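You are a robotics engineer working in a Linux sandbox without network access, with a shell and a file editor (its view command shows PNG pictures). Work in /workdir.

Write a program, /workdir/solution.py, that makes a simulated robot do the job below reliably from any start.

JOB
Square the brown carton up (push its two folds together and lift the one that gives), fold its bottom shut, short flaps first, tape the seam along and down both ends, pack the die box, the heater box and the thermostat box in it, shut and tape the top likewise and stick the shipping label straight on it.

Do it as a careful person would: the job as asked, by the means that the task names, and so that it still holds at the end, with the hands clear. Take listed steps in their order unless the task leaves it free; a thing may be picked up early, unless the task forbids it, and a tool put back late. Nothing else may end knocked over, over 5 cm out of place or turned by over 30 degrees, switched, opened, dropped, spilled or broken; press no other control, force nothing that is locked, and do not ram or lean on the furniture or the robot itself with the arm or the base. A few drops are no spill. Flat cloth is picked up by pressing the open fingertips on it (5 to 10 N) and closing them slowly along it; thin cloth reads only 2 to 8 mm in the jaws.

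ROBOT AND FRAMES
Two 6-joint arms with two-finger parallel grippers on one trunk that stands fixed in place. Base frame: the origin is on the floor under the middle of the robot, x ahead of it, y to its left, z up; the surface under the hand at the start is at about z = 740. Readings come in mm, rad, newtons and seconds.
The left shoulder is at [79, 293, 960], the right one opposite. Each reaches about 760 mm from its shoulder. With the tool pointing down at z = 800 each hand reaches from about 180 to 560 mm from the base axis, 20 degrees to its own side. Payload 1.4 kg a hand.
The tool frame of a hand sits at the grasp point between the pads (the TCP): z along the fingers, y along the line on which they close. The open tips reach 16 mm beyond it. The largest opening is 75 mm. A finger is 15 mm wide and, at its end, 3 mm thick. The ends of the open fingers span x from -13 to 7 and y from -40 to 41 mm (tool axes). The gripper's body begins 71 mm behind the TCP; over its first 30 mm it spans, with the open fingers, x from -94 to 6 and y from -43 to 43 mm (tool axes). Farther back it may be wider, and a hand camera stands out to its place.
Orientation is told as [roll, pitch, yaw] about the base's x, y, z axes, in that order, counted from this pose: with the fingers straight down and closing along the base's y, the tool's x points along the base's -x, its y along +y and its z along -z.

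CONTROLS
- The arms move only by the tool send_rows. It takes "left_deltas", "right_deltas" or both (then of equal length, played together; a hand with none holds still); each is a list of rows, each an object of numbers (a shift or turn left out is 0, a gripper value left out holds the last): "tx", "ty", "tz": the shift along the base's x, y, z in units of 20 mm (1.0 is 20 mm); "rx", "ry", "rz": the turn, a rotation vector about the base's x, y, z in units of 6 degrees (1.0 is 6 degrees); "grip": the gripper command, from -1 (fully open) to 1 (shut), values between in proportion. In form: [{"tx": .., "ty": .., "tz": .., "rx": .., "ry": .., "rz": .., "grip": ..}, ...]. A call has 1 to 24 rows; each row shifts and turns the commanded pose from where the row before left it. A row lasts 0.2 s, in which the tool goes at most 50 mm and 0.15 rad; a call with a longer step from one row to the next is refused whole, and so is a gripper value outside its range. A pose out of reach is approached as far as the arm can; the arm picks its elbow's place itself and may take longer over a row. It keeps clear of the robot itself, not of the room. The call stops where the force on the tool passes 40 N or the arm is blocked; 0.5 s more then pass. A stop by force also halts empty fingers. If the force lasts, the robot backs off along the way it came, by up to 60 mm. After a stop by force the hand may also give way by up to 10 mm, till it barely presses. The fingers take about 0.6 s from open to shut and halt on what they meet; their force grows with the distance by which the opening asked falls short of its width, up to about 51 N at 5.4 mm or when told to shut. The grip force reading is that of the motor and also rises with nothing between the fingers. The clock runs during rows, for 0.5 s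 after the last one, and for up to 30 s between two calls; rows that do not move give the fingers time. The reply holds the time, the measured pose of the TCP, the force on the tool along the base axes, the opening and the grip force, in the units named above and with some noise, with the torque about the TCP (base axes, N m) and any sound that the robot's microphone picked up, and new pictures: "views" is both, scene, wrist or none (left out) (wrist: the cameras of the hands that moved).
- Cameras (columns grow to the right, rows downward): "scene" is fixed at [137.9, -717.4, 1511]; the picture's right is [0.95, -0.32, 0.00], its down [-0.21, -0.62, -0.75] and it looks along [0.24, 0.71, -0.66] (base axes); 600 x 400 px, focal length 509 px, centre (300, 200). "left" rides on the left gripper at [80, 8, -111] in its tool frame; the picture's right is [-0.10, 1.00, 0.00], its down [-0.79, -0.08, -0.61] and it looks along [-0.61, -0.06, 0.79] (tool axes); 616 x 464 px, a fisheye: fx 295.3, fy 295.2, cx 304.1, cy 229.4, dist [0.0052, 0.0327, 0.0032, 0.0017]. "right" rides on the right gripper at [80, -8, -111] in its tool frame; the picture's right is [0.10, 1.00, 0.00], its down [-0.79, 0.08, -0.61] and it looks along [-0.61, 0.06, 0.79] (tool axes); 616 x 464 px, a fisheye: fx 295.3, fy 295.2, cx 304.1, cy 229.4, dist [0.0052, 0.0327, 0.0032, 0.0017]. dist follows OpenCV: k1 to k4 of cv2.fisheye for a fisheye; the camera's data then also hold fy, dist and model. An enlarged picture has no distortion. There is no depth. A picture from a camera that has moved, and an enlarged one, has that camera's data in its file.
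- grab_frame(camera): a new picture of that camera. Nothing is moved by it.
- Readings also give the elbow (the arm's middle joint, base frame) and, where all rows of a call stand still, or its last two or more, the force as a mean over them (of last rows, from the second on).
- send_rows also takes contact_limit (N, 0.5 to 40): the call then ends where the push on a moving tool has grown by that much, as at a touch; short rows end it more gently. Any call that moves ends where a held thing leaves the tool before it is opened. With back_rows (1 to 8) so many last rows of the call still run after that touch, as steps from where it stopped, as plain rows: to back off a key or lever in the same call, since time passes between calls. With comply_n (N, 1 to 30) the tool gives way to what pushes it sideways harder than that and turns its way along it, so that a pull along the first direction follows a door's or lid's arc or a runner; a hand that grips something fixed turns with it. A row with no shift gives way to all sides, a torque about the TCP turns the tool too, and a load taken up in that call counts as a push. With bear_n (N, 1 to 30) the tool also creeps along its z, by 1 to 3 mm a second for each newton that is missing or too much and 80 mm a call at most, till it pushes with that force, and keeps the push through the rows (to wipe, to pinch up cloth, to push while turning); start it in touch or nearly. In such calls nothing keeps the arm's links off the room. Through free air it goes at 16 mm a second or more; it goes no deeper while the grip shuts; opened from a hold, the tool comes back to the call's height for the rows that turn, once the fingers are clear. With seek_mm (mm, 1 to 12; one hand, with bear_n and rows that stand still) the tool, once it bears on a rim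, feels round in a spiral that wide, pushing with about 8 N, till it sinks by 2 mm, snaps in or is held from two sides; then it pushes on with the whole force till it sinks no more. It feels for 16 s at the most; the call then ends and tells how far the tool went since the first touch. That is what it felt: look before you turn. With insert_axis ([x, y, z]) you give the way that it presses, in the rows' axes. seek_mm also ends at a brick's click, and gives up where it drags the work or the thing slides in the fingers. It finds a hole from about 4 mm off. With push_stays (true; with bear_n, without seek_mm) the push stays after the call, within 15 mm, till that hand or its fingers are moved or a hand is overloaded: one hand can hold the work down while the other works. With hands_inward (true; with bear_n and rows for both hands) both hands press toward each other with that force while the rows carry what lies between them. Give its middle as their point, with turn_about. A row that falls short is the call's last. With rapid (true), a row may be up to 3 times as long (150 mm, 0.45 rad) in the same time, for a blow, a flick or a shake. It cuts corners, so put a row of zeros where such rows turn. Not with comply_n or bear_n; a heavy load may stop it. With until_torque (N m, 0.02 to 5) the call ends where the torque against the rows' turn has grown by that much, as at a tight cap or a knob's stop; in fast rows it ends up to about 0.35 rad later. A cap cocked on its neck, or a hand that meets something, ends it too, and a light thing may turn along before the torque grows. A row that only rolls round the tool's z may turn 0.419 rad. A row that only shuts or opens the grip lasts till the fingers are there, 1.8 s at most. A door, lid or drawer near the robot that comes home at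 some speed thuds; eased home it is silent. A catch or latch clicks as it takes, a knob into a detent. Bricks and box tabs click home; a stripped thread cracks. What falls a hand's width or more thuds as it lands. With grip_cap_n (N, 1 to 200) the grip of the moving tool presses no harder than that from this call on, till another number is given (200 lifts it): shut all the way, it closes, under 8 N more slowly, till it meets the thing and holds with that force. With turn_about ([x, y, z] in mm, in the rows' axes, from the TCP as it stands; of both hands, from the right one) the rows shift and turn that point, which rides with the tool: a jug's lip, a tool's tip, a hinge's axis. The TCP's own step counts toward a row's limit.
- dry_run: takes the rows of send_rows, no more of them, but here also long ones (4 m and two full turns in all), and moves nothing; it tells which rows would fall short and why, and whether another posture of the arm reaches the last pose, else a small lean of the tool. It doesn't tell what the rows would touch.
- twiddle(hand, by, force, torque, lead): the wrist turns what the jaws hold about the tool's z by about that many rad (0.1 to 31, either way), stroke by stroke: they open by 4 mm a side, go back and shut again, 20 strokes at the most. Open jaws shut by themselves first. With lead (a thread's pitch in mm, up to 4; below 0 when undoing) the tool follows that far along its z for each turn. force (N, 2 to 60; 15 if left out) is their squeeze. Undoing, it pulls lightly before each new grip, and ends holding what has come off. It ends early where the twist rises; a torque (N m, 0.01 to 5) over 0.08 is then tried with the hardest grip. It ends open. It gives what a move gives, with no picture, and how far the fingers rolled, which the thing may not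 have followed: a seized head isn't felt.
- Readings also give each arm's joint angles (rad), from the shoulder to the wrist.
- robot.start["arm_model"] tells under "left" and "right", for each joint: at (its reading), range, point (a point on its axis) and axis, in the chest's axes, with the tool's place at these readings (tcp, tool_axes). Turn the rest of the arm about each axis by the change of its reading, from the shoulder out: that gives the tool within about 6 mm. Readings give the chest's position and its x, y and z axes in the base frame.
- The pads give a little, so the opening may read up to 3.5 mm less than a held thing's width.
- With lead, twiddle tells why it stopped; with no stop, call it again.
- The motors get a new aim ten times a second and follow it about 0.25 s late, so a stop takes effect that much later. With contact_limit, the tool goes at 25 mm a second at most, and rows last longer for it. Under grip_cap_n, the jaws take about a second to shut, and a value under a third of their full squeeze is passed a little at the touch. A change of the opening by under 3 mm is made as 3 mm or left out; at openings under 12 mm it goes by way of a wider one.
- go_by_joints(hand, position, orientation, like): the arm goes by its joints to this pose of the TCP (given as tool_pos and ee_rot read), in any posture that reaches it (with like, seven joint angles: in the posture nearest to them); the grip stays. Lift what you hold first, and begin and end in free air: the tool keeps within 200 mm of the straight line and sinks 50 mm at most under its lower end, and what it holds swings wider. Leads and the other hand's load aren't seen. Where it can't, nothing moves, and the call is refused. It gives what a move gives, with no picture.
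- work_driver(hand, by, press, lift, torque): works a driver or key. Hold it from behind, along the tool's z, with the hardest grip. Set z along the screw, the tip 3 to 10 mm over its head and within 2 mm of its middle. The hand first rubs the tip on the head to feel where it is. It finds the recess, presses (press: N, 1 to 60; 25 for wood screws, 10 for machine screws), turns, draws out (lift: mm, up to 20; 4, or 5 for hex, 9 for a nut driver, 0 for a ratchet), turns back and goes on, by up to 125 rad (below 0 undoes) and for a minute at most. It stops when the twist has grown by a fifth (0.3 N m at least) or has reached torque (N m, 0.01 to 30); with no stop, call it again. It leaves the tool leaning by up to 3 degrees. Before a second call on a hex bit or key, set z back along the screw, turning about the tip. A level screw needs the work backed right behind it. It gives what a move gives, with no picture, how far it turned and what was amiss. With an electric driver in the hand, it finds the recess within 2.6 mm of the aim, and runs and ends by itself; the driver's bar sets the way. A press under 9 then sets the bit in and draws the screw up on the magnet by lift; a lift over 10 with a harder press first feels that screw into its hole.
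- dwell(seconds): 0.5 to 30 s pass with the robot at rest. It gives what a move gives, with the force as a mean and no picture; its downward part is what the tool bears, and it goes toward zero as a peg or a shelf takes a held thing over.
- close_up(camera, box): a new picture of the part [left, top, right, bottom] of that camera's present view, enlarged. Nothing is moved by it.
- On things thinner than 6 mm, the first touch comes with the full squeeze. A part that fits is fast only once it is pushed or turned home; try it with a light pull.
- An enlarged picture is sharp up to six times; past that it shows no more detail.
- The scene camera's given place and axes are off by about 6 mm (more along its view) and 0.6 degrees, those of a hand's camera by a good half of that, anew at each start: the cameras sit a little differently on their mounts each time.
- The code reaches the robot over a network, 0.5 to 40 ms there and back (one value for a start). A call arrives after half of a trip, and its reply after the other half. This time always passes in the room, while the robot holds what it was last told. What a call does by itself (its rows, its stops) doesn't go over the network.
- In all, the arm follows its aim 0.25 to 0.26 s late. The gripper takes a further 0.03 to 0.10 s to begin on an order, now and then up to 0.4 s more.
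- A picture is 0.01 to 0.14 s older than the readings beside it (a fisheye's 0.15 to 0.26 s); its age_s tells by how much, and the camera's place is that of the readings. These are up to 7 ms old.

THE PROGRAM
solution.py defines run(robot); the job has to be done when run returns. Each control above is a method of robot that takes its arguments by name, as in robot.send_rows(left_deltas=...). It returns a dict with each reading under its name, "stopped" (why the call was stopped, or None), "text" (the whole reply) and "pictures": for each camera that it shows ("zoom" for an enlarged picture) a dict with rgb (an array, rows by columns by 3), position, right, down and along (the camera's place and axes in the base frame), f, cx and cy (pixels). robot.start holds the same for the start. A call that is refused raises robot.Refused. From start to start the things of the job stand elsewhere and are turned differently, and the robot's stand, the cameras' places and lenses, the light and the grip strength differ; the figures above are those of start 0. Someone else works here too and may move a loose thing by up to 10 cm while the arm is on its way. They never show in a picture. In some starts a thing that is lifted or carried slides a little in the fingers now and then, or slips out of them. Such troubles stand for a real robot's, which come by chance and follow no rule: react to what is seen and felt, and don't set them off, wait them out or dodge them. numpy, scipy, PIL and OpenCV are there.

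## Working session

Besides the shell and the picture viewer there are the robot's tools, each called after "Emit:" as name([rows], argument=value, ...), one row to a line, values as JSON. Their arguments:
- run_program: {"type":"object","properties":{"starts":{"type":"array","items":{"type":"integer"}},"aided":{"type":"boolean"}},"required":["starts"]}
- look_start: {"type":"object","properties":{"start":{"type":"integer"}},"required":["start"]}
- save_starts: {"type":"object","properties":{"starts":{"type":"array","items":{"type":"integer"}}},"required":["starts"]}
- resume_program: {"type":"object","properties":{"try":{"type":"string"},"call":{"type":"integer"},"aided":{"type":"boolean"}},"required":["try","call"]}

Start 0 reads:
clock: 0.0
left_tool_pos: [358.2, 172.6, 954.8]
left_ee_rot: [0.013, -0.017, -0.01]
left_contact_force: [0.2, -0.2, -0.2]
left_ft_torque: [0.01, -0.05, 0.01]
left_finger_gap: 75.1
left_gripper_force: 0.0
left_joint angles: [0.365, 0.351, 0.0, 1.51, 1.271, 1.588, 0.354]
left_elbow: [163.1, 261.1, 1208.0]
right_tool_pos: [344.1, -191.6, 954.1]
right_ee_rot: [0.021, -0.005, 0.011]
right_contact_force: [-0.8, 0.1, 0.1]
right_ft_torque: [0.01, -0.02, -0.01]
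right_finger_gap: 75.1
right_gripper_force: 0.0
right_joint angles: [0.312, 0.274, 0.0, 1.613, 1.243, 1.553, 0.302]
right_elbow: [147.0, -272.2, 1214.2]
chest position: [-0.1, 0.1, 960.1]
chest axes: [[1.0, 0.0, 0.0], [0.0, 1.0, 0.0], [0.0, 0.0, 1.0]]
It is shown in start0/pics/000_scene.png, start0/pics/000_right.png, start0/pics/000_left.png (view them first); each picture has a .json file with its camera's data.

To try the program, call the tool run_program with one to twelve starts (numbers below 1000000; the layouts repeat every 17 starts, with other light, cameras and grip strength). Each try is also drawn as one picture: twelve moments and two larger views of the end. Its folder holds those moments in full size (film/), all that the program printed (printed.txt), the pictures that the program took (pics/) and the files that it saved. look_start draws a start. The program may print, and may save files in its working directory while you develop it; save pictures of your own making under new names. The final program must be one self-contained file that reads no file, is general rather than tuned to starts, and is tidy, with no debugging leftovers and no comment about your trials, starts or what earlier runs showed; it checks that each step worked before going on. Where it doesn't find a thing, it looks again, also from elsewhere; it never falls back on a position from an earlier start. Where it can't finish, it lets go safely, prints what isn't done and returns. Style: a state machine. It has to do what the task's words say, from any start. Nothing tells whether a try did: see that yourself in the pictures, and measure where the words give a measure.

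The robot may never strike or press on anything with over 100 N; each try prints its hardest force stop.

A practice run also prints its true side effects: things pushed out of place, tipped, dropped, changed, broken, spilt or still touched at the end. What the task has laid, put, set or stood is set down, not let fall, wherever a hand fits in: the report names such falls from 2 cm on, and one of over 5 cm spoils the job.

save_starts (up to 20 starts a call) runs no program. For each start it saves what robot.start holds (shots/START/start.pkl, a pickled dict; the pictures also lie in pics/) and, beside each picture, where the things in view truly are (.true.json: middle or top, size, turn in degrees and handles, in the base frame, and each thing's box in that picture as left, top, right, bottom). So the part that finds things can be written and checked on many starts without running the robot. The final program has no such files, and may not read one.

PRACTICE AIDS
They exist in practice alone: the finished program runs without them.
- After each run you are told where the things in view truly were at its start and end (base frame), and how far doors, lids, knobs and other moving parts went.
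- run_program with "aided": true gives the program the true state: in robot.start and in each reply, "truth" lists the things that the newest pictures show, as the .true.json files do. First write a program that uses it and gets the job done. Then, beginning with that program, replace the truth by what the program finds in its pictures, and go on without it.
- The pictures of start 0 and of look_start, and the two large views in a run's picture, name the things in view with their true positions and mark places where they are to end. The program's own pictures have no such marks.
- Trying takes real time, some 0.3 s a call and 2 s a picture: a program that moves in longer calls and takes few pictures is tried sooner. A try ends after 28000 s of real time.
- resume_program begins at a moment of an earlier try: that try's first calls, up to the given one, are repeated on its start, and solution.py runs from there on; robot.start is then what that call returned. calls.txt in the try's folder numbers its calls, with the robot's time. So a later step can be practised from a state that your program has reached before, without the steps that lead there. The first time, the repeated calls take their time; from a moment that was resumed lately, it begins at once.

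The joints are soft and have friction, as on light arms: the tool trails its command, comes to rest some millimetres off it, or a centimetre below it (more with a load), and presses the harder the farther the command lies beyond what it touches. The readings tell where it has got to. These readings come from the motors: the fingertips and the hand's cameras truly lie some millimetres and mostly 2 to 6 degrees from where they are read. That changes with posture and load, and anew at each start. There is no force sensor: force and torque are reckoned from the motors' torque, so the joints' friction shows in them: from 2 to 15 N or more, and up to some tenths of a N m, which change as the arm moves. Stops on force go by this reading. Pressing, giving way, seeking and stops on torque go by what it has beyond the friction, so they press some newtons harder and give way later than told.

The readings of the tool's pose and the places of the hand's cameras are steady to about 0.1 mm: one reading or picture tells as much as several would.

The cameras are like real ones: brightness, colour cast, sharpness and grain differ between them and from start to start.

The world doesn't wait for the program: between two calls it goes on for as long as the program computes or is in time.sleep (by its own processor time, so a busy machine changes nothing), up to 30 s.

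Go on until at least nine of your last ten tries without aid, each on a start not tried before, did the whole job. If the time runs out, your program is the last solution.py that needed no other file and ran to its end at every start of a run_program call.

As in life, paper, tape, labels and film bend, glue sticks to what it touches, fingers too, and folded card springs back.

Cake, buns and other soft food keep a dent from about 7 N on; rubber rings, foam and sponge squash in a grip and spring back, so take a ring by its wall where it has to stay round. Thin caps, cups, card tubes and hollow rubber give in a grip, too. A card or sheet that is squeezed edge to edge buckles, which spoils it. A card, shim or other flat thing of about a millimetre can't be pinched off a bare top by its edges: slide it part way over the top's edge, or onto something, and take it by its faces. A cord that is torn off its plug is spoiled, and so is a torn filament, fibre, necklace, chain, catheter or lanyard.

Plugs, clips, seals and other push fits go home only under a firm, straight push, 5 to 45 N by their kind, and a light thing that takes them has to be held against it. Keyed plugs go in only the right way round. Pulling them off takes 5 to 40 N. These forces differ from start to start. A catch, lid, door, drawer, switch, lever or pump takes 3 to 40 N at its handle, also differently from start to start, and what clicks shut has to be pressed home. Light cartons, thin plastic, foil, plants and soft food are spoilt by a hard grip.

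```bash
cd /workdir; ls -laR . | head -50; cat start0/pics/*.json; nproc; free -g; python3 --version
```

```text
.:
total 16
drwxr-xr-x  4 agent agent 4096 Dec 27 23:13 .
drwxr-xr-x 22 root  root  4096 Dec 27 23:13 ..
drwxr-xr-x  2 agent agent 4096 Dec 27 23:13 pics
drwxr-xr-x  3 agent agent 4096 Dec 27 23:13 start0

./pics:
total 8
drwxr-xr-x 2 agent agent 4096 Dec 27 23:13 .
drwxr-xr-x 4 agent agent 4096 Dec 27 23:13 ..

./start0:
total 12
drwxr-xr-x 3 agent agent 4096 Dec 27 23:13 .
drwxr-xr-x 4 agent agent 4096 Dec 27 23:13 ..
drwxr-xr-x 2 agent agent 4096 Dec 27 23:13 pics

./start0/pics:
total 1264
drwxr-xr-x 2 agent agent   4096 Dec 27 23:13 .
drwxr-xr-x 3 agent agent   4096 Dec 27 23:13 ..
-rw-r--r-- 1 agent agent    269 Jan  1  1970 000_left.json
-rw-r--r-- 1 agent agent 433873 Jan  1  1970 000_left.png
-rw-r--r-- 1 agent agent    271 Jan  1  1970 000_right.json
-rw-r--r-- 1 agent agent 444442 Jan  1  1970 000_right.png
-rw-r--r-- 1 agent agent    195 Jan  1  1970 000_scene.json
-rw-r--r-- 1 agent agent 393060 Jan  1  1970 000_scene.png
{"position": [275.9, 180.1, 1063.4], "right": [0.1065, 0.9943, 0.012], "down": [0.7766, -0.0907, 0.6234], "along": [0.621, -0.057, -0.7818], "f": 295.3, "cx": 304.1, "cy": 229.4, "fy": 295.2, "dist": [0.0052, 0.0327, 0.0032, 0.0017], "model": "fisheye", "age_s": 0.197}{"position": [262.4, -203.2, 1064.2], "right": [-0.1085, 0.9939, 0.0186], "down": [0.7837, 0.074, 0.6168], "along": [0.6117, 0.0815, -0.7869], "f": 295.3, "cx": 304.1, "cy": 229.4, "fy": 295.2, "dist": [0.0052, 0.0327, 0.0032, 0.0017], "model": "fisheye", "age_s": 0.225}{"position": [137.9, -717.4, 1511.0], "right": [0.9473, -0.3203, 0.0], "down": [-0.2101, -0.6215, -0.7547], "along": [0.2417, 0.715, -0.656], "f": 509.3, "cx": 300.0, "cy": 200.0, "age_s": 0.118}2
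               total        used        free      shared  buff/cache   available
Mem:               3           0           3           0           0           3
Swap:              0           0           0
Python 3.13.15
```

View /workdir/start0/pics/000_scene.png

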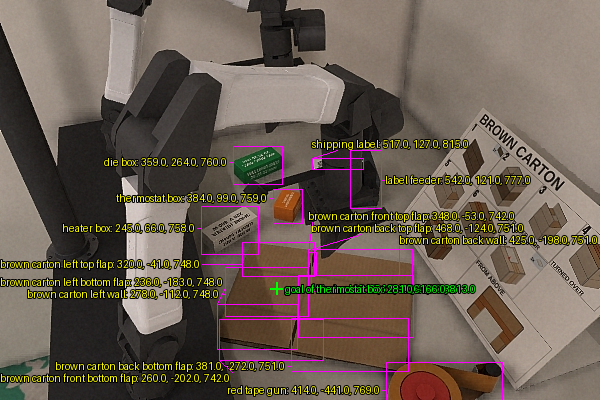

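View /workdir/start0/pics/000_right.png

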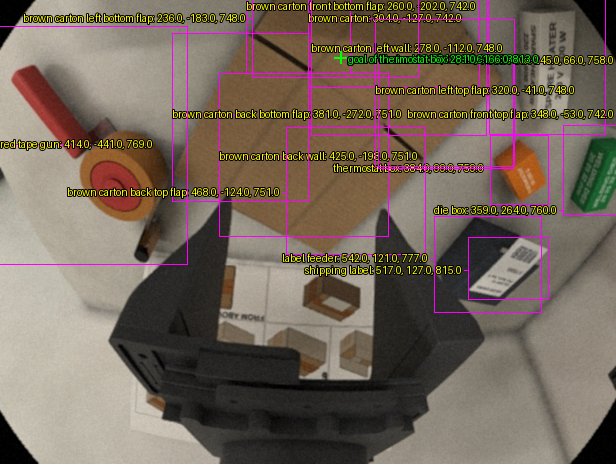

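View /workdir/start0/pics/000_left.png

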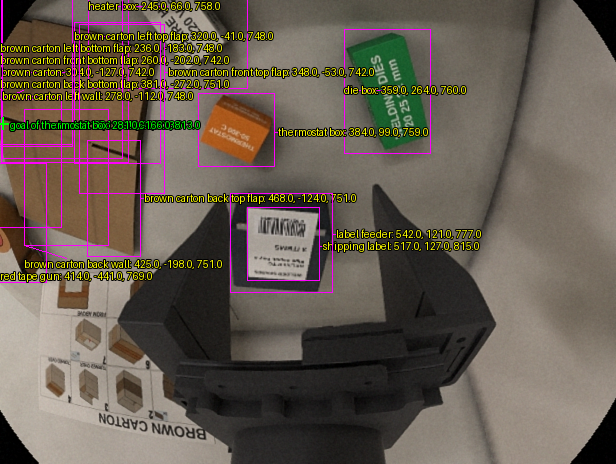

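Emit:
save_starts(starts=[0,1,2,3,4,5,6,7,8,9,10,11,12,13,14,15,16])

```text
shots/0: start.pkl, pics/000_scene.true.json, pics/000_right.true.json, pics/000_left.true.json
shots/1: start.pkl, pics/000_scene.true.json, pics/000_right.true.json, pics/000_left.true.json
shots/2: start.pkl, pics/000_scene.true.json, pics/000_right.true.json, pics/000_left.true.json
shots/3: start.pkl, pics/000_scene.true.json, pics/000_right.true.json, pics/000_left.true.json
shots/4: start.pkl, pics/000_scene.true.json, pics/000_right.true.json, pics/000_left.true.json
shots/5: start.pkl, pics/000_scene.true.json, pics/000_right.true.json, pics/000_left.true.json
shots/6: start.pkl, pics/000_scene.true.json, pics/000_right.true.json, pics/000_left.true.json
shots/7: start.pkl, pics/000_scene.true.json, pics/000_right.true.json, pics/000_left.true.json
shots/8: start.pkl, pics/000_scene.true.json, pics/000_right.true.json, pics/000_left.true.json
shots/9: start.pkl, pics/000_scene.true.json, pics/000_right.true.json, pics/000_left.true.json
shots/10: start.pkl, pics/000_scene.true.json, pics/000_right.true.json, pics/000_left.true.json
shots/11: start.pkl, pics/000_scene.true.json, pics/000_right.true.json, pics/000_left.true.json
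shots/12: start.pkl, pics/000_scene.true.json, pics/000_right.true.json, pics/000_left.true.json
shots/13: start.pkl, pics/000_scene.true.json, pics/000_right.true.json, pics/000_left.true.json
shots/14: start.pkl, pics/000_scene.true.json, pics/000_right.true.json, pics/000_left.true.json
shots/15: start.pkl, pics/000_scene.true.json, pics/000_right.true.json, pics/000_left.true.json
shots/16: start.pkl, pics/000_scene.true.json, pics/000_right.true.json, pics/000_left.true.json
```

```bash
cd /workdir; ls -R shots/0; cat shots/0/pics/000_scene.true.json; echo; python3 -c "
import pickle
d=pickle.load(open('shots/0/start.pkl','rb'))
for k,v in d.items():
    if k=='pictures':
        for c,p in v.items(): print(c,{a:(b if a!='rgb' else b.shape) for a,b in p.items()})
    else: print(k,':',v)
"
```

```text
shots/0:
pics
start.pkl

shots/0/pics:
000_left.json
000_left.png
000_left.true.json
000_right.json
000_right.png
000_right.true.json
000_scene.json
000_scene.png
000_scene.true.json
{"time_s": 0.0, "things": [{"name": "brown carton", "centre": [304.0, -127.0, 742.0], "size": [200.0, 101.0, 4.0], "yaw": -30.0, "tilt": 0, "foot_top_z": [740.0, 743.0]}, {"name": "die box", "centre": [359.0, 264.0, 760.0], "size": [110.0, 52.0, 40.0], "yaw": -163.0, "tilt": 0, "foot_top_z": [740.0, 780.0], "box": [233, 146, 282, 184]}, {"name": "brown carton inside", "top": [281.0, -166.0, 813.0], "size": [188.0, 128.0], "yaw": -30.0}, {"name": "heater box", "centre": [245.0, 66.0, 758.0], "size": [115.0, 46.0, 36.0], "yaw": -157.0, "tilt": 0, "foot_top_z": [740.0, 776.0], "box": [201, 206, 258, 254]}, {"name": "thermostat box", "centre": [384.0, 99.0, 759.0], "size": [62.0, 46.0, 38.0], "yaw": -127.0, "tilt": 0, "foot_top_z": [740.0, 778.0], "box": [273, 189, 302, 223]}, {"name": "shipping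 label", "centre": [517.0, 127.0, 815.0], "size": [76.0, 114.0, 0.0], "yaw": -104.0, "tilt": 0, "foot_top_z": [814.0, 816.0], "box": [312, 158, 363, 169]}, {"name": "brown carton back wall", "centre": [425.0, -198.0, 751.0], "moves": "turns", "axis": [-0.51, -0.86, 0.0], "pivot": [511.0, -249.0, 749.0], "now": 178.0, "shut_open": [90.0, 0.0], "box": [298, 275, 413, 337]}, {"name": "brown carton back bottom flap", "centre": [381.0, -272.0, 751.0], "handles": [[395.0, -312.0, 751.0]], "moves": "turns", "axis": [0.86, -0.51, 0.0], "pivot": [399.0, -242.0, 751.0], "now": 0.0, "shut_open": [90.0, 0.0], "box": [291, 318, 408, 371]}, {"name": "brown carton front bottom flap", "centre": [260.0, -202.0, 742.0], "handles": [[219.0, -209.0, 742.0]], "moves": "turns", "axis": [-0.86, 0.51, 0.0], "pivot": [278.0, -171.0, 742.0], "now": 0.0, "shut_open": [90.0, 0.0], "box": [219, 319, 323, 360]}, {"name": "brown carton left wall", "centre": [278.0, -112.0, 748.0], "moves": "turns", "axis": [-0.51, -0.86, 0.0], "pivot": [338.0, -147.0, 749.0], "now": 2.0, "shut_open": [90.0, 0.0], "box": [225, 267, 308, 316]}, {"name": "brown carton left bottom flap", "centre": [236.0, -183.0, 748.0], "handles": [[242.0, -218.0, 749.0]], "moves": "turns", "axis": [0.86, -0.51, 0.03], "pivot": [254.0, -152.0, 748.0], "now": 0.0, "shut_open": [90.0, 0.0], "box": [217, 304, 297, 349]}, {"name": "brown carton back top flap", "centre": [468.0, -124.0, 751.0], "handles": [[482.0, -100.0, 751.0]], "moves": "turns", "axis": [-0.86, 0.51, 0.0], "pivot": [450.0, -154.0, 751.0], "now": 0.0, "shut_open": [90.0, 0.0], "box": [311, 249, 412, 291]}, {"name": "brown carton front top flap", "centre": [348.0, -53.0, 742.0], "handles": [[362.0, -29.0, 742.0]], "moves": "turns", "axis": [0.86, -0.51, 0.0], "pivot": [330.0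, -83.0, 742.0], "now": 0.0, "shut_open": [90.0, 0.0], "box": [308, 252, 316, 275]}, {"name": "brown carton left top flap", "centre": [320.0, -41.0, 748.0], "handles": [[334.0, -17.0, 748.0]], "moves": "turns", "axis": [-0.86, 0.51, -0.03], "pivot": [302.0, -72.0, 748.0], "now": 0.0, "shut_open": [90.0, 0.0], "box": [242, 242, 314, 276]}, {"name": "label feeder", "centre": [542.0, 121.0, 777.0], "size": [120.0, 118.0, 75.0], "yaw": -104.0, "tilt": 0, "foot_top_z": [740.0, 815.0], "box": [350, 150, 381, 208]}, {"name": "red tape gun", "centre": [414.0, -441.0, 769.0], "size": [307.0, 125.0, 58.0], "yaw": 30.0, "tilt": 0, "foot_top_z": [740.0, 798.0], "handles": [[342.0, -503.0, 769.0]], "box": [386, 362, 502, 400]}]}
stopped : None
text : clock: 0.0
left_tool_pos: [358.2, 172.6, 954.8]
left_ee_rot: [0.013, -0.017, -0.01]
left_contact_force: [0.2, -0.2, -0.2]
left_ft_torque: [0.01, -0.05, 0.01]
left_finger_gap: 75.1
left_gripper_force: 0.0
left_joint angles: [0.365, 0.351, 0.0, 1.51, 1.271, 1.588, 0.354]
left_elbow: [163.1, 261.1, 1208.0]
right_tool_pos: [344.1, -191.6, 954.1]
right_ee_rot: [0.021, -0.005, 0.011]
right_contact_force: [-0.8, 0.1, 0.1]
right_ft_torque: [0.01, -0.02, -0.01]
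right_finger_gap: 75.1
right_gripper_force: 0.0
right_joint angles: [0.312, 0.274, 0.0, 1.613, 1.243, 1.553, 0.302]
right_elbow: [147.0, -272.2, 1214.2]
chest position: [-0.1, 0.1, 960.1]
chest axes: [[1.0, 0.0, 0.0], [0.0, 1.0, 0.0], [0.0, 0.0, 1.0]]
clock : 0.0
left_tool_pos : [358.2, 172.6, 954.8]
left_ee_rot : [0.013, -0.017, -0.01]
left_contact_force : [0.2, -0.2, -0.2]
left_ft_torque : [0.01, -0.05, 0.01]
left_finger_gap : 75.1
left_gripper_force : 0.0
left_joint angles : [0.365, 0.351, 0.0, 1.51, 1.271, 1.588, 0.354]
left_elbow : [163.1, 261.1, 1208.0]
right_tool_pos : [344.1, -191.6, 954.1]
right_ee_rot : [0.021, -0.005, 0.011]
right_contact_force : [-0.8, 0.1, 0.1]
right_ft_torque : [0.01, -0.02, -0.01]
right_finger_gap : 75.1
right_gripper_force : 0.0
right_joint angles : [0.312, 0.274, 0.0, 1.613, 1.243, 1.553, 0.302]
right_elbow : [147.0, -272.2, 1214.2]
chest position : [-0.1, 0.1, 960.1]
chest axes : [[1.0, 0.0, 0.0], [0.0, 1.0, 0.0], [0.0, 0.0, 1.0]]
scene {'position': array([ 137.9, -717.4, 1511. ]), 'right': array([ 0.9473, -0.3203,  0.    ]), 'down': array([-0.2101, -0.6215, -0.7547]), 'along': array([ 0.2417,  0.715 , -0.656 ]), 'f': 509.3, 'cx': 300.0, 'cy': 200.0, 'age_s': 0.118, 'rgb': (400, 600, 3)}
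right {'position': array([ 262.4, -203.2, 1064.2]), 'right': array([-0.1085,  0.9939,  0.0186]), 'down': array([0.7837, 0.074 , 0.6168]), 'along': array([ 0.6117,  0.0815, -0.7869]), 'f': 295.3, 'cx': 304.1, 'cy': 229.4, 'fy': 295.2, 'dist': array([0.0052, 0.0327, 0.0032, 0.0017]), 'model': 'fisheye', 'age_s': 0.225, 'rgb': (464, 616, 3)}
left {'position': array([ 275.9,  180.1, 1063.4]), 'right': array([0.1065, 0.9943, 0.012 ]), 'down': array([ 0.7766, -0.0907,  0.6234]), 'along': array([ 0.621 , -0.057 , -0.7818]), 'f': 295.3, 'cx': 304.1, 'cy': 229.4, 'fy': 295.2, 'dist': array([0.0052, 0.0327, 0.0032, 0.0017]), 'model': 'fisheye', 'age_s': 0.197, 'rgb': (464, 616, 3)}
arm_model : {'left': {'at': [0.36495, 0.35011, 0.0, 1.50901, 1.27077, 1.58755, 0.355], 'range': [[-2.58309, 3.01942], [-1.53589, 2.05949], [0.0, 0.0], [0.03491, 3.05433], [-1.53589, 1.53589], [0.03491, 3.10669], [-2.05949, 2.05949]], 'point': [[60.0, 300.0, -40.9], [78.7, 292.8, 0.0], [78.7, 292.8, 0.0], [163.3, 260.5, 248.0], [398.6, 170.6, 235.8], [436.3, 156.2, 162.3], [400.0, 170.7, 126.5]], 'axis': [[0.0, 0.0, -1.0], [0.3569, 0.9341, 0.0], [0.0, 0.0, 0.0], [0.3569, 0.9341, 0.0], [0.3569, 0.9341, 0.0], [0.9341, -0.3569, 0.0116], [-0.0168, -0.0115, 0.9998]], 'slides': [False, False, False, False, False, False, False], 'tcp': [358.2, 172.6, -5.2], 'tool_axes': [[-0.9998, 0.0099, -0.0167], [0.0097, 0.9999, 0.0116], [0.0168, 0.0115, -0.9998]]}, 'right': {'at': [0.31206, 0.27471, 0.0, 1.61338, 1.24267, 1.55299, 0.30177], 'range': [[-2.58309, 3.01942], [-1.53589, 2.05949], [0.0, 0.0], [0.03491, 3.05433], [-1.53589, 1.53589], [0.03491, 3.10669], [-2.05949, 2.05949]], 'point': [[60.0, -300.0, -40.9], [79.0, -293.8, 0.0], [79.0, -293.8, 0.0], [147.2, -271.9, 254.1], [386.5, -194.6, 234.7], [424.9, -182.3, 161.1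], [387.5, -193.7, 125.4]], 'axis': [[0.0, 0.0, 1.0], [-0.307, 0.9517, 0.0], [0.0, 0.0, 0.0], [-0.307, 0.9517, 0.0], [-0.307, 0.9517, 0.0], [-0.9517, -0.307, -0.0108], [0.0048, 0.0202, -0.9998]], 'slides': [False, False, False, False, False, False, False], 'tcp': [344.1, -191.5, -5.8], 'tool_axes': [[-0.9999, -0.0102, -0.0051], [-0.0103, 0.9997, 0.0202], [0.0048, 0.0202, -0.9998]]}}
```

```bash
cd /workdir; python3 -c "
import json,glob
from PIL import Image
for s in range(17):
    th={}
    for c in ['scene','left','right']:
        for t in json.load(open(f'shots/{s}/pics/000_{c}.true.json'))['things']:
            th[t['name']]=t
    print('---',s, json.load(open(f'shots/{s}/pics/000_scene.json'))['position'])
    for n in ['brown carton','brown carton inside','die box','heater box','thermostat box','shipping label','label feeder','red tape gun']:
        t=th.get(n)
        if t: print('  ',n,t.get('centre',t.get('top')),t['size'],t['yaw'],t.get('handles',''))
    print('  other', [n for n in th if not n.startswith('brown carton') and n not in ['die box','heater box','thermostat box','shipping label','label feeder','red tape gun']])
W=Image.new('RGB',(1800,1200))
for i in range(9):
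    W.paste(Image.open(f'shots/{i}/pics/000_scene.png'),((i%3)*600,(i//3)*400))
W.save('pics/m1.png')
W=Image.new('RGB',(1800,1200))
for i in range(8):
    W.paste(Image.open(f'shots/{i+9}/pics/000_scene.png'),((i%3)*600,(i//3)*400))
W.save('pics/m2.png')
"
```

```text
--- 0 [137.9, -717.4, 1511.0]
   brown carton [304.0, -127.0, 742.0] [200.0, 101.0, 4.0] -30.0 
   brown carton inside [281.0, -166.0, 813.0] [188.0, 128.0] -30.0 
   die box [359.0, 264.0, 760.0] [110.0, 52.0, 40.0] -163.0 
   heater box [245.0, 66.0, 758.0] [115.0, 46.0, 36.0] -157.0 
   thermostat box [384.0, 99.0, 759.0] [62.0, 46.0, 38.0] -127.0 
   shipping label [517.0, 127.0, 815.0] [76.0, 114.0, 0.0] -104.0 
   label feeder [542.0, 121.0, 777.0] [120.0, 118.0, 75.0] -104.0 
   red tape gun [414.0, -441.0, 769.0] [307.0, 125.0, 58.0] 30.0 [[342.0, -503.0, 769.0]]
  other []
--- 1 [302.1, -322.0, 1733.1]
   brown carton inside [439.0, -148.0, 813.0] [188.0, 128.0] -108.0 
   die box [400.0, 52.0, 760.0] [110.0, 52.0, 40.0] 10.0 
   heater box [386.0, 271.0, 758.0] [115.0, 46.0, 36.0] 19.0 
   thermostat box [522.0, 66.0, 759.0] [62.0, 46.0, 38.0] 10.0 
   shipping label [509.0, 266.0, 815.0] [76.0, 114.0, 0.0] -96.0 
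   label feeder [535.0, 263.0, 777.0] [120.0, 118.0, 75.0] -96.0 
  other []
--- 2 [-453.9, -1155.3, 1730.2]
   brown carton [430.0, -14.0, 742.0] [200.0, 101.0, 4.0] -98.0 
   brown carton inside [386.0, -8.0, 813.0] [188.0, 128.0] -98.0 
   die box [592.0, 103.0, 760.0] [110.0, 52.0, 40.0] -47.0 
   heater box [343.0, 170.0, 758.0] [115.0, 46.0, 36.0] -16.0 
   thermostat box [296.0, 374.0, 759.0] [62.0, 46.0, 38.0] -28.0 
   shipping label [463.0, 330.0, 815.0] [76.0, 114.0, 0.0] -116.0 
   label feeder [486.0, 319.0, 777.0] [120.0, 118.0, 75.0] -116.0 
   red tape gun [392.0, -423.0, 769.0] [307.0, 125.0, 58.0] 6.0 [[301.0, -449.0, 769.0]]
  other []
--- 3 [112.6, 24.9, 1842.0]
   brown carton [361.0, -120.0, 742.0] [200.0, 101.0, 4.0] -126.0 
   brown carton inside [324.0, -94.0, 813.0] [188.0, 128.0] -126.0 
   die box [385.0, 81.0, 760.0] [110.0, 52.0, 40.0] -60.0 
   heater box [283.0, 313.0, 758.0] [115.0, 46.0, 36.0] -129.0 
   thermostat box [363.0, 203.0, 759.0] [62.0, 46.0, 38.0] -85.0 
   shipping label [493.0, 151.0, 815.0] [76.0, 114.0, 0.0] -90.0 
   label feeder [519.0, 151.0, 777.0] [120.0, 118.0, 75.0] -90.0 
   red tape gun [440.0, -452.0, 769.0] [307.0, 125.0, 58.0] -2.0 [[346.0, -466.0, 769.0]]
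  other []
--- 4 [261.0, -210.3, 1769.6]
   brown carton [420.0, -60.0, 742.0] [200.0, 101.0, 4.0] -78.0 
   brown carton inside [377.0, -69.0, 813.0] [188.0, 128.0] -78.0 
   die box [342.0, 129.0, 760.0] [110.0, 52.0, 40.0] -169.0 
   heater box [417.0, 368.0, 758.0] [115.0, 46.0, 36.0] -17.0 
   thermostat box [333.0, 237.0, 759.0] [62.0, 46.0, 38.0] 17.0 
   shipping label [516.0, 141.0, 815.0] [76.0, 114.0, 0.0] -75.0 
   label feeder [541.0, 148.0, 777.0] [120.0, 118.0, 75.0] -75.0 
   red tape gun [432.0, -400.0, 769.0] [307.0, 125.0, 58.0] 32.0 [[362.0, -463.0, 769.0]]
  other []
--- 5 [138.3, -54.9, 1790.6]
   brown carton [368.0, -143.0, 742.0] [200.0, 101.0, 4.0] -84.0 
   brown carton inside [323.0, -148.0, 813.0] [188.0, 128.0] -84.0 
   die box [306.0, 45.0, 760.0] [110.0, 52.0, 40.0] 86.0 
   heater box [242.0, 207.0, 758.0] [115.0, 46.0, 36.0] 63.0 
   thermostat box [463.0, 58.0, 759.0] [62.0, 46.0, 38.0] -14.0 
   shipping label [462.0, 190.0, 815.0] [76.0, 114.0, 0.0] -101.0 
   label feeder [488.0, 185.0, 777.0] [120.0, 118.0, 75.0] -101.0 
  other []
--- 6 [309.9, -277.2, 1707.2]
   brown carton [443.0, -40.0, 742.0] [200.0, 101.0, 4.0] -69.0 
   brown carton inside [402.0, -56.0, 813.0] [188.0, 128.0] -69.0 
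   die box [438.0, 140.0, 760.0] [110.0, 52.0, 40.0] -147.0 
   heater box [418.0, 330.0, 758.0] [115.0, 46.0, 36.0] -87.0 
   thermostat box [602.0, 91.0, 759.0] [62.0, 46.0, 38.0] -126.0 
   shipping label [577.0, 272.0, 815.0] [76.0, 114.0, 0.0] -53.0 
   label feeder [598.0, 287.0, 777.0] [120.0, 118.0, 75.0] -53.0 
  other []
--- 7 [187.4, -257.0, 1721.8]
   brown carton [395.0, -84.0, 742.0] [200.0, 101.0, 4.0] -103.0 
   brown carton inside [351.0, -74.0, 813.0] [188.0, 128.0] -103.0 
   die box [309.0, 111.0, 760.0] [110.0, 52.0, 40.0] -2.0 
   heater box [246.0, 216.0, 758.0] [115.0, 46.0, 36.0] -96.0 
   thermostat box [367.0, 236.0, 759.0] [62.0, 46.0, 38.0] -125.0 
   shipping label [493.0, 194.0, 815.0] [76.0, 114.0, 0.0] -114.0 
   label feeder [517.0, 184.0, 777.0] [120.0, 118.0, 75.0] -114.0 
  other ['leaflet']
--- 8 [168.6, -420.9, 2026.7]
   brown carton [412.0, -149.0, 742.0] [200.0, 101.0, 4.0] -93.0 
   brown carton inside [367.0, -146.0, 813.0] [188.0, 128.0] -93.0 
   die box [450.0, 51.0, 760.0] [110.0, 52.0, 40.0] 145.0 
   heater box [411.0, 180.0, 758.0] [115.0, 46.0, 36.0] 82.0 
   thermostat box [645.0, 18.0, 759.0] [62.0, 46.0, 38.0] 116.0 
   shipping label [587.0, 185.0, 815.0] [76.0, 114.0, 0.0] -90.0 
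   label feeder [613.0, 185.0, 777.0] [120.0, 118.0, 75.0] -90.0 
  other []
--- 9 [-29.8, -47.7, 2150.0]
   brown carton [420.0, -150.0, 742.0] [200.0, 101.0, 4.0] -98.0 
   brown carton inside [376.0, -144.0, 813.0] [188.0, 128.0] -98.0 
   die box [254.0, 74.0, 760.0] [110.0, 52.0, 40.0] -20.0 
   heater box [304.0, 228.0, 758.0] [115.0, 46.0, 36.0] -44.0 
   thermostat box [379.0, 88.0, 759.0] [62.0, 46.0, 38.0] 90.0 
   shipping label [468.0, 97.0, 815.0] [76.0, 114.0, 0.0] -101.0 
   label feeder [494.0, 92.0, 777.0] [120.0, 118.0, 75.0] -101.0 
  other ['leaflet']
--- 10 [62.7, -830.9, 1720.2]
   brown carton [368.0, -74.0, 742.0] [200.0, 101.0, 4.0] -63.0 
   brown carton inside [328.0, -94.0, 813.0] [188.0, 128.0] -63.0 
   die box [282.0, 146.0, 760.0] [110.0, 52.0, 40.0] -143.0 
   heater box [409.0, 325.0, 758.0] [115.0, 46.0, 36.0] 6.0 
   thermostat box [402.0, 158.0, 759.0] [62.0, 46.0, 38.0] -73.0 
   shipping label [513.0, 164.0, 815.0] [76.0, 114.0, 0.0] -62.0 
   label feeder [536.0, 176.0, 777.0] [120.0, 118.0, 75.0] -62.0 
   red tape gun [476.0, -448.0, 769.0] [307.0, 125.0, 58.0] 2.0 [[383.0, -468.0, 769.0]]
  other []
--- 11 [-17.8, -73.8, 1767.7]
   brown carton inside [430.0, -81.0, 813.0] [188.0, 128.0] 179.0 
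   die box [212.0, 156.0, 760.0] [110.0, 52.0, 40.0] -121.0 
   heater box [341.0, 222.0, 758.0] [115.0, 46.0, 36.0] -165.0 
   thermostat box [443.0, 64.0, 759.0] [62.0, 46.0, 38.0] -47.0 
   shipping label [460.0, 195.0, 815.0] [76.0, 114.0, 0.0] -90.0 
   label feeder [486.0, 195.0, 777.0] [120.0, 118.0, 75.0] -90.0 
   red tape gun [364.0, -466.0, 769.0] [307.0, 125.0, 58.0] 10.0 [[275.0, -499.0, 769.0]]
  other ['leaflet']
--- 12 [324.4, -678.5, 1433.4]
   brown carton [390.0, -30.0, 742.0] [200.0, 101.0, 4.0] -90.0 
   brown carton inside [345.0, -30.0, 813.0] [188.0, 128.0] -90.0 
   die box [497.0, 123.0, 760.0] [110.0, 52.0, 40.0] -1.0 
   heater box [336.0, 335.0, 758.0] [115.0, 46.0, 36.0] 151.0 
   thermostat box [305.0, 233.0, 759.0] [62.0, 46.0, 38.0] 179.0 
   shipping label [510.0, 245.0, 815.0] [76.0, 114.0, 0.0] -90.0 
   label feeder [536.0, 245.0, 777.0] [120.0, 118.0, 75.0] -90.0 
  other []
--- 13 [297.8, -70.2, 1829.6]
   brown carton [409.0, -108.0, 742.0] [200.0, 101.0, 4.0] -75.0 
   brown carton inside [366.0, -120.0, 813.0] [188.0, 128.0] -75.0 
   die box [382.0, 92.0, 760.0] [110.0, 52.0, 40.0] -169.0 
   heater box [477.0, 218.0, 758.0] [115.0, 46.0, 36.0] 117.0 
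   thermostat box [521.0, 88.0, 759.0] [62.0, 46.0, 38.0] -83.0 
   shipping label [693.0, 125.0, 815.0] [76.0, 114.0, 0.0] -100.0 
  other []
--- 14 [28.1, 213.4, 2046.4]
   brown carton inside [371.0, -52.0, 813.0] [188.0, 128.0] -128.0 
   die box [263.0, 126.0, 760.0] [110.0, 52.0, 40.0] -93.0 
   heater box [386.0, 138.0, 758.0] [115.0, 46.0, 36.0] 60.0 
   thermostat box [355.0, 311.0, 759.0] [62.0, 46.0, 38.0] 38.0 
   shipping label [520.0, 193.0, 815.0] [76.0, 114.0, 0.0] -103.0 
   label feeder [545.0, 187.0, 777.0] [120.0, 118.0, 75.0] -103.0 
  other ['leaflet']
--- 15 [86.3, -596.5, 1483.1]
   brown carton [337.0, -79.0, 742.0] [200.0, 101.0, 4.0] -123.0 
   brown carton inside [300.0, -55.0, 813.0] [188.0, 128.0] -123.0 
   die box [240.0, 128.0, 760.0] [110.0, 52.0, 40.0] -69.0 
   heater box [310.0, 338.0, 758.0] [115.0, 46.0, 36.0] 105.0 
   thermostat box [362.0, 154.0, 759.0] [62.0, 46.0, 38.0] 119.0 
   shipping label [481.0, 168.0, 815.0] [76.0, 114.0, 0.0] -89.0 
  other []
--- 16 [200.4, -808.8, 1426.2]
   brown carton [350.0, -191.0, 742.0] [200.0, 101.0, 4.0] -90.0 
   brown carton inside [306.0, -191.0, 813.0] [188.0, 128.0] -90.0 
   die box [265.0, 36.0, 760.0] [110.0, 52.0, 40.0] 179.0 
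   heater box [318.0, 165.0, 758.0] [115.0, 46.0, 36.0] -80.0 
   thermostat box [375.0, -19.0, 759.0] [62.0, 46.0, 38.0] -168.0 
   shipping label [455.0, 161.0, 815.0] [76.0, 114.0, 0.0] -82.0 
   label feeder [480.0, 165.0, 777.0] [120.0, 118.0, 75.0] -82.0 
  other []
```

View /workdir/pics/m1.png

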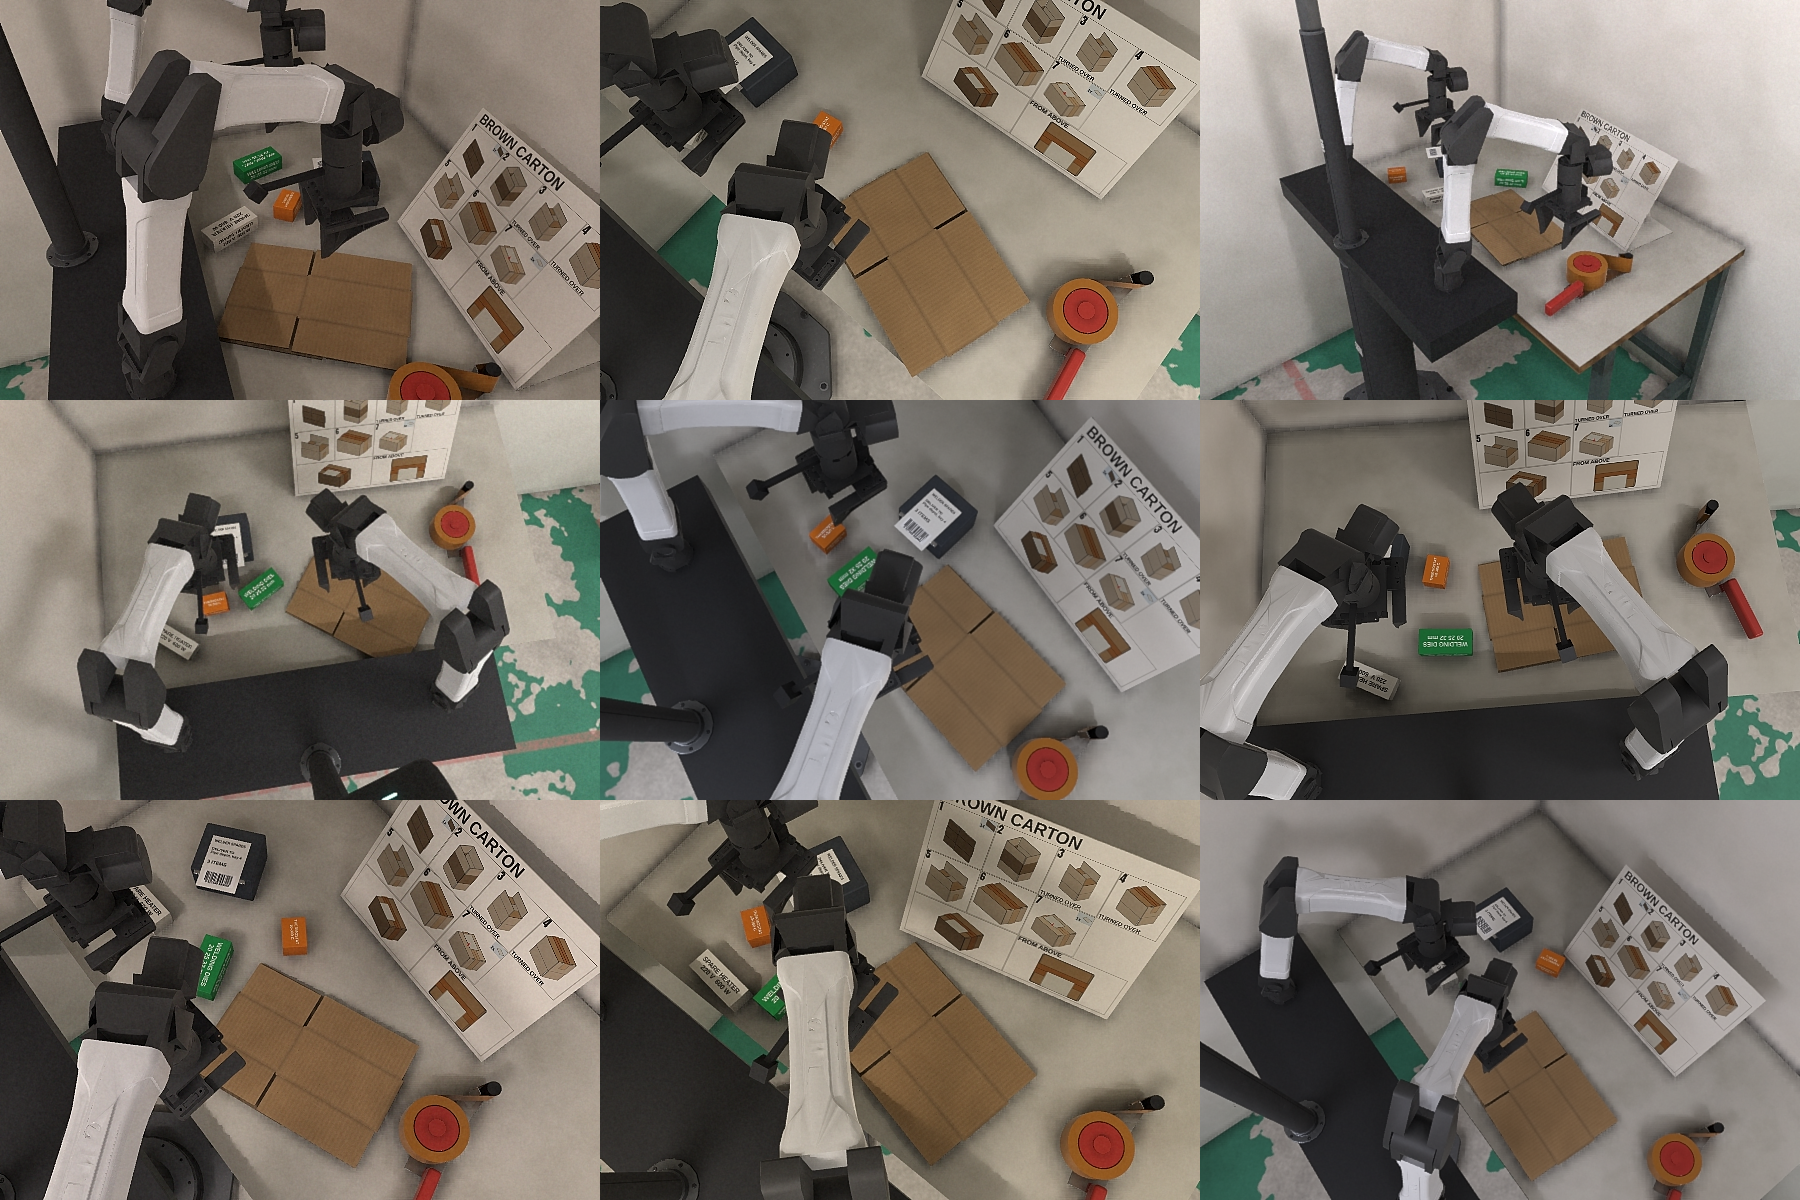

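View /workdir/pics/m2.png

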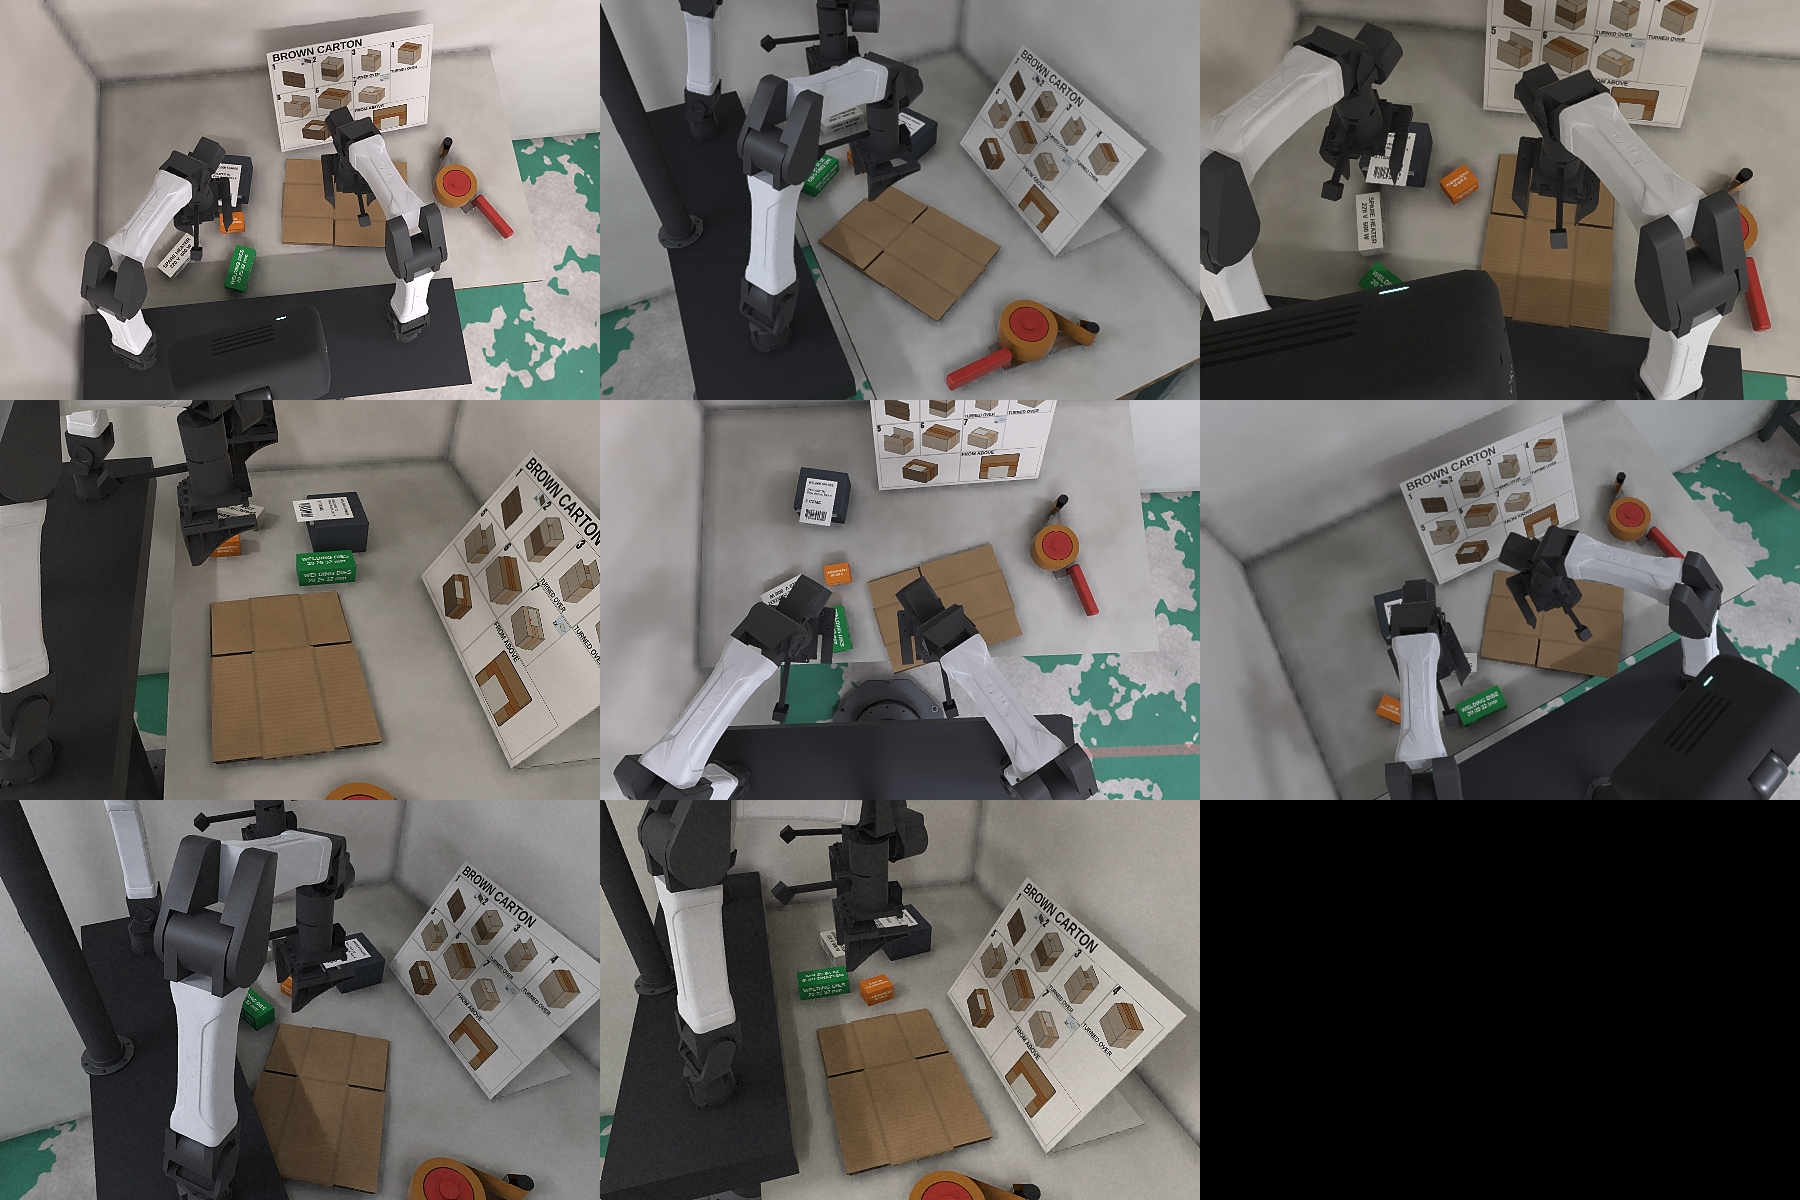

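```bash
cd /workdir; cat > solution.py <<'EOF'
import numpy as np
from PIL import Image
def run(robot):
    print(robot.start.keys())
    for t in robot.start.get('truth',[]): print(t)
    for i,(cam,box) in enumerate([('scene',[260,15,440,155]),('scene',[270,50,360,115]),('scene',[345,35,435,100]),('scene',[275,85,365,150]),('scene',[335,75,425,140]),('scene',[400,130,540,240])]):
        r=robot.close_up(camera=cam,box=box)
        p=r['pictures']['zoom']
        print(i,p['rgb'].shape,p['f'],p['cx'],p['cy'], r['text'][:300])
EOF
```

```text
(no output)
```

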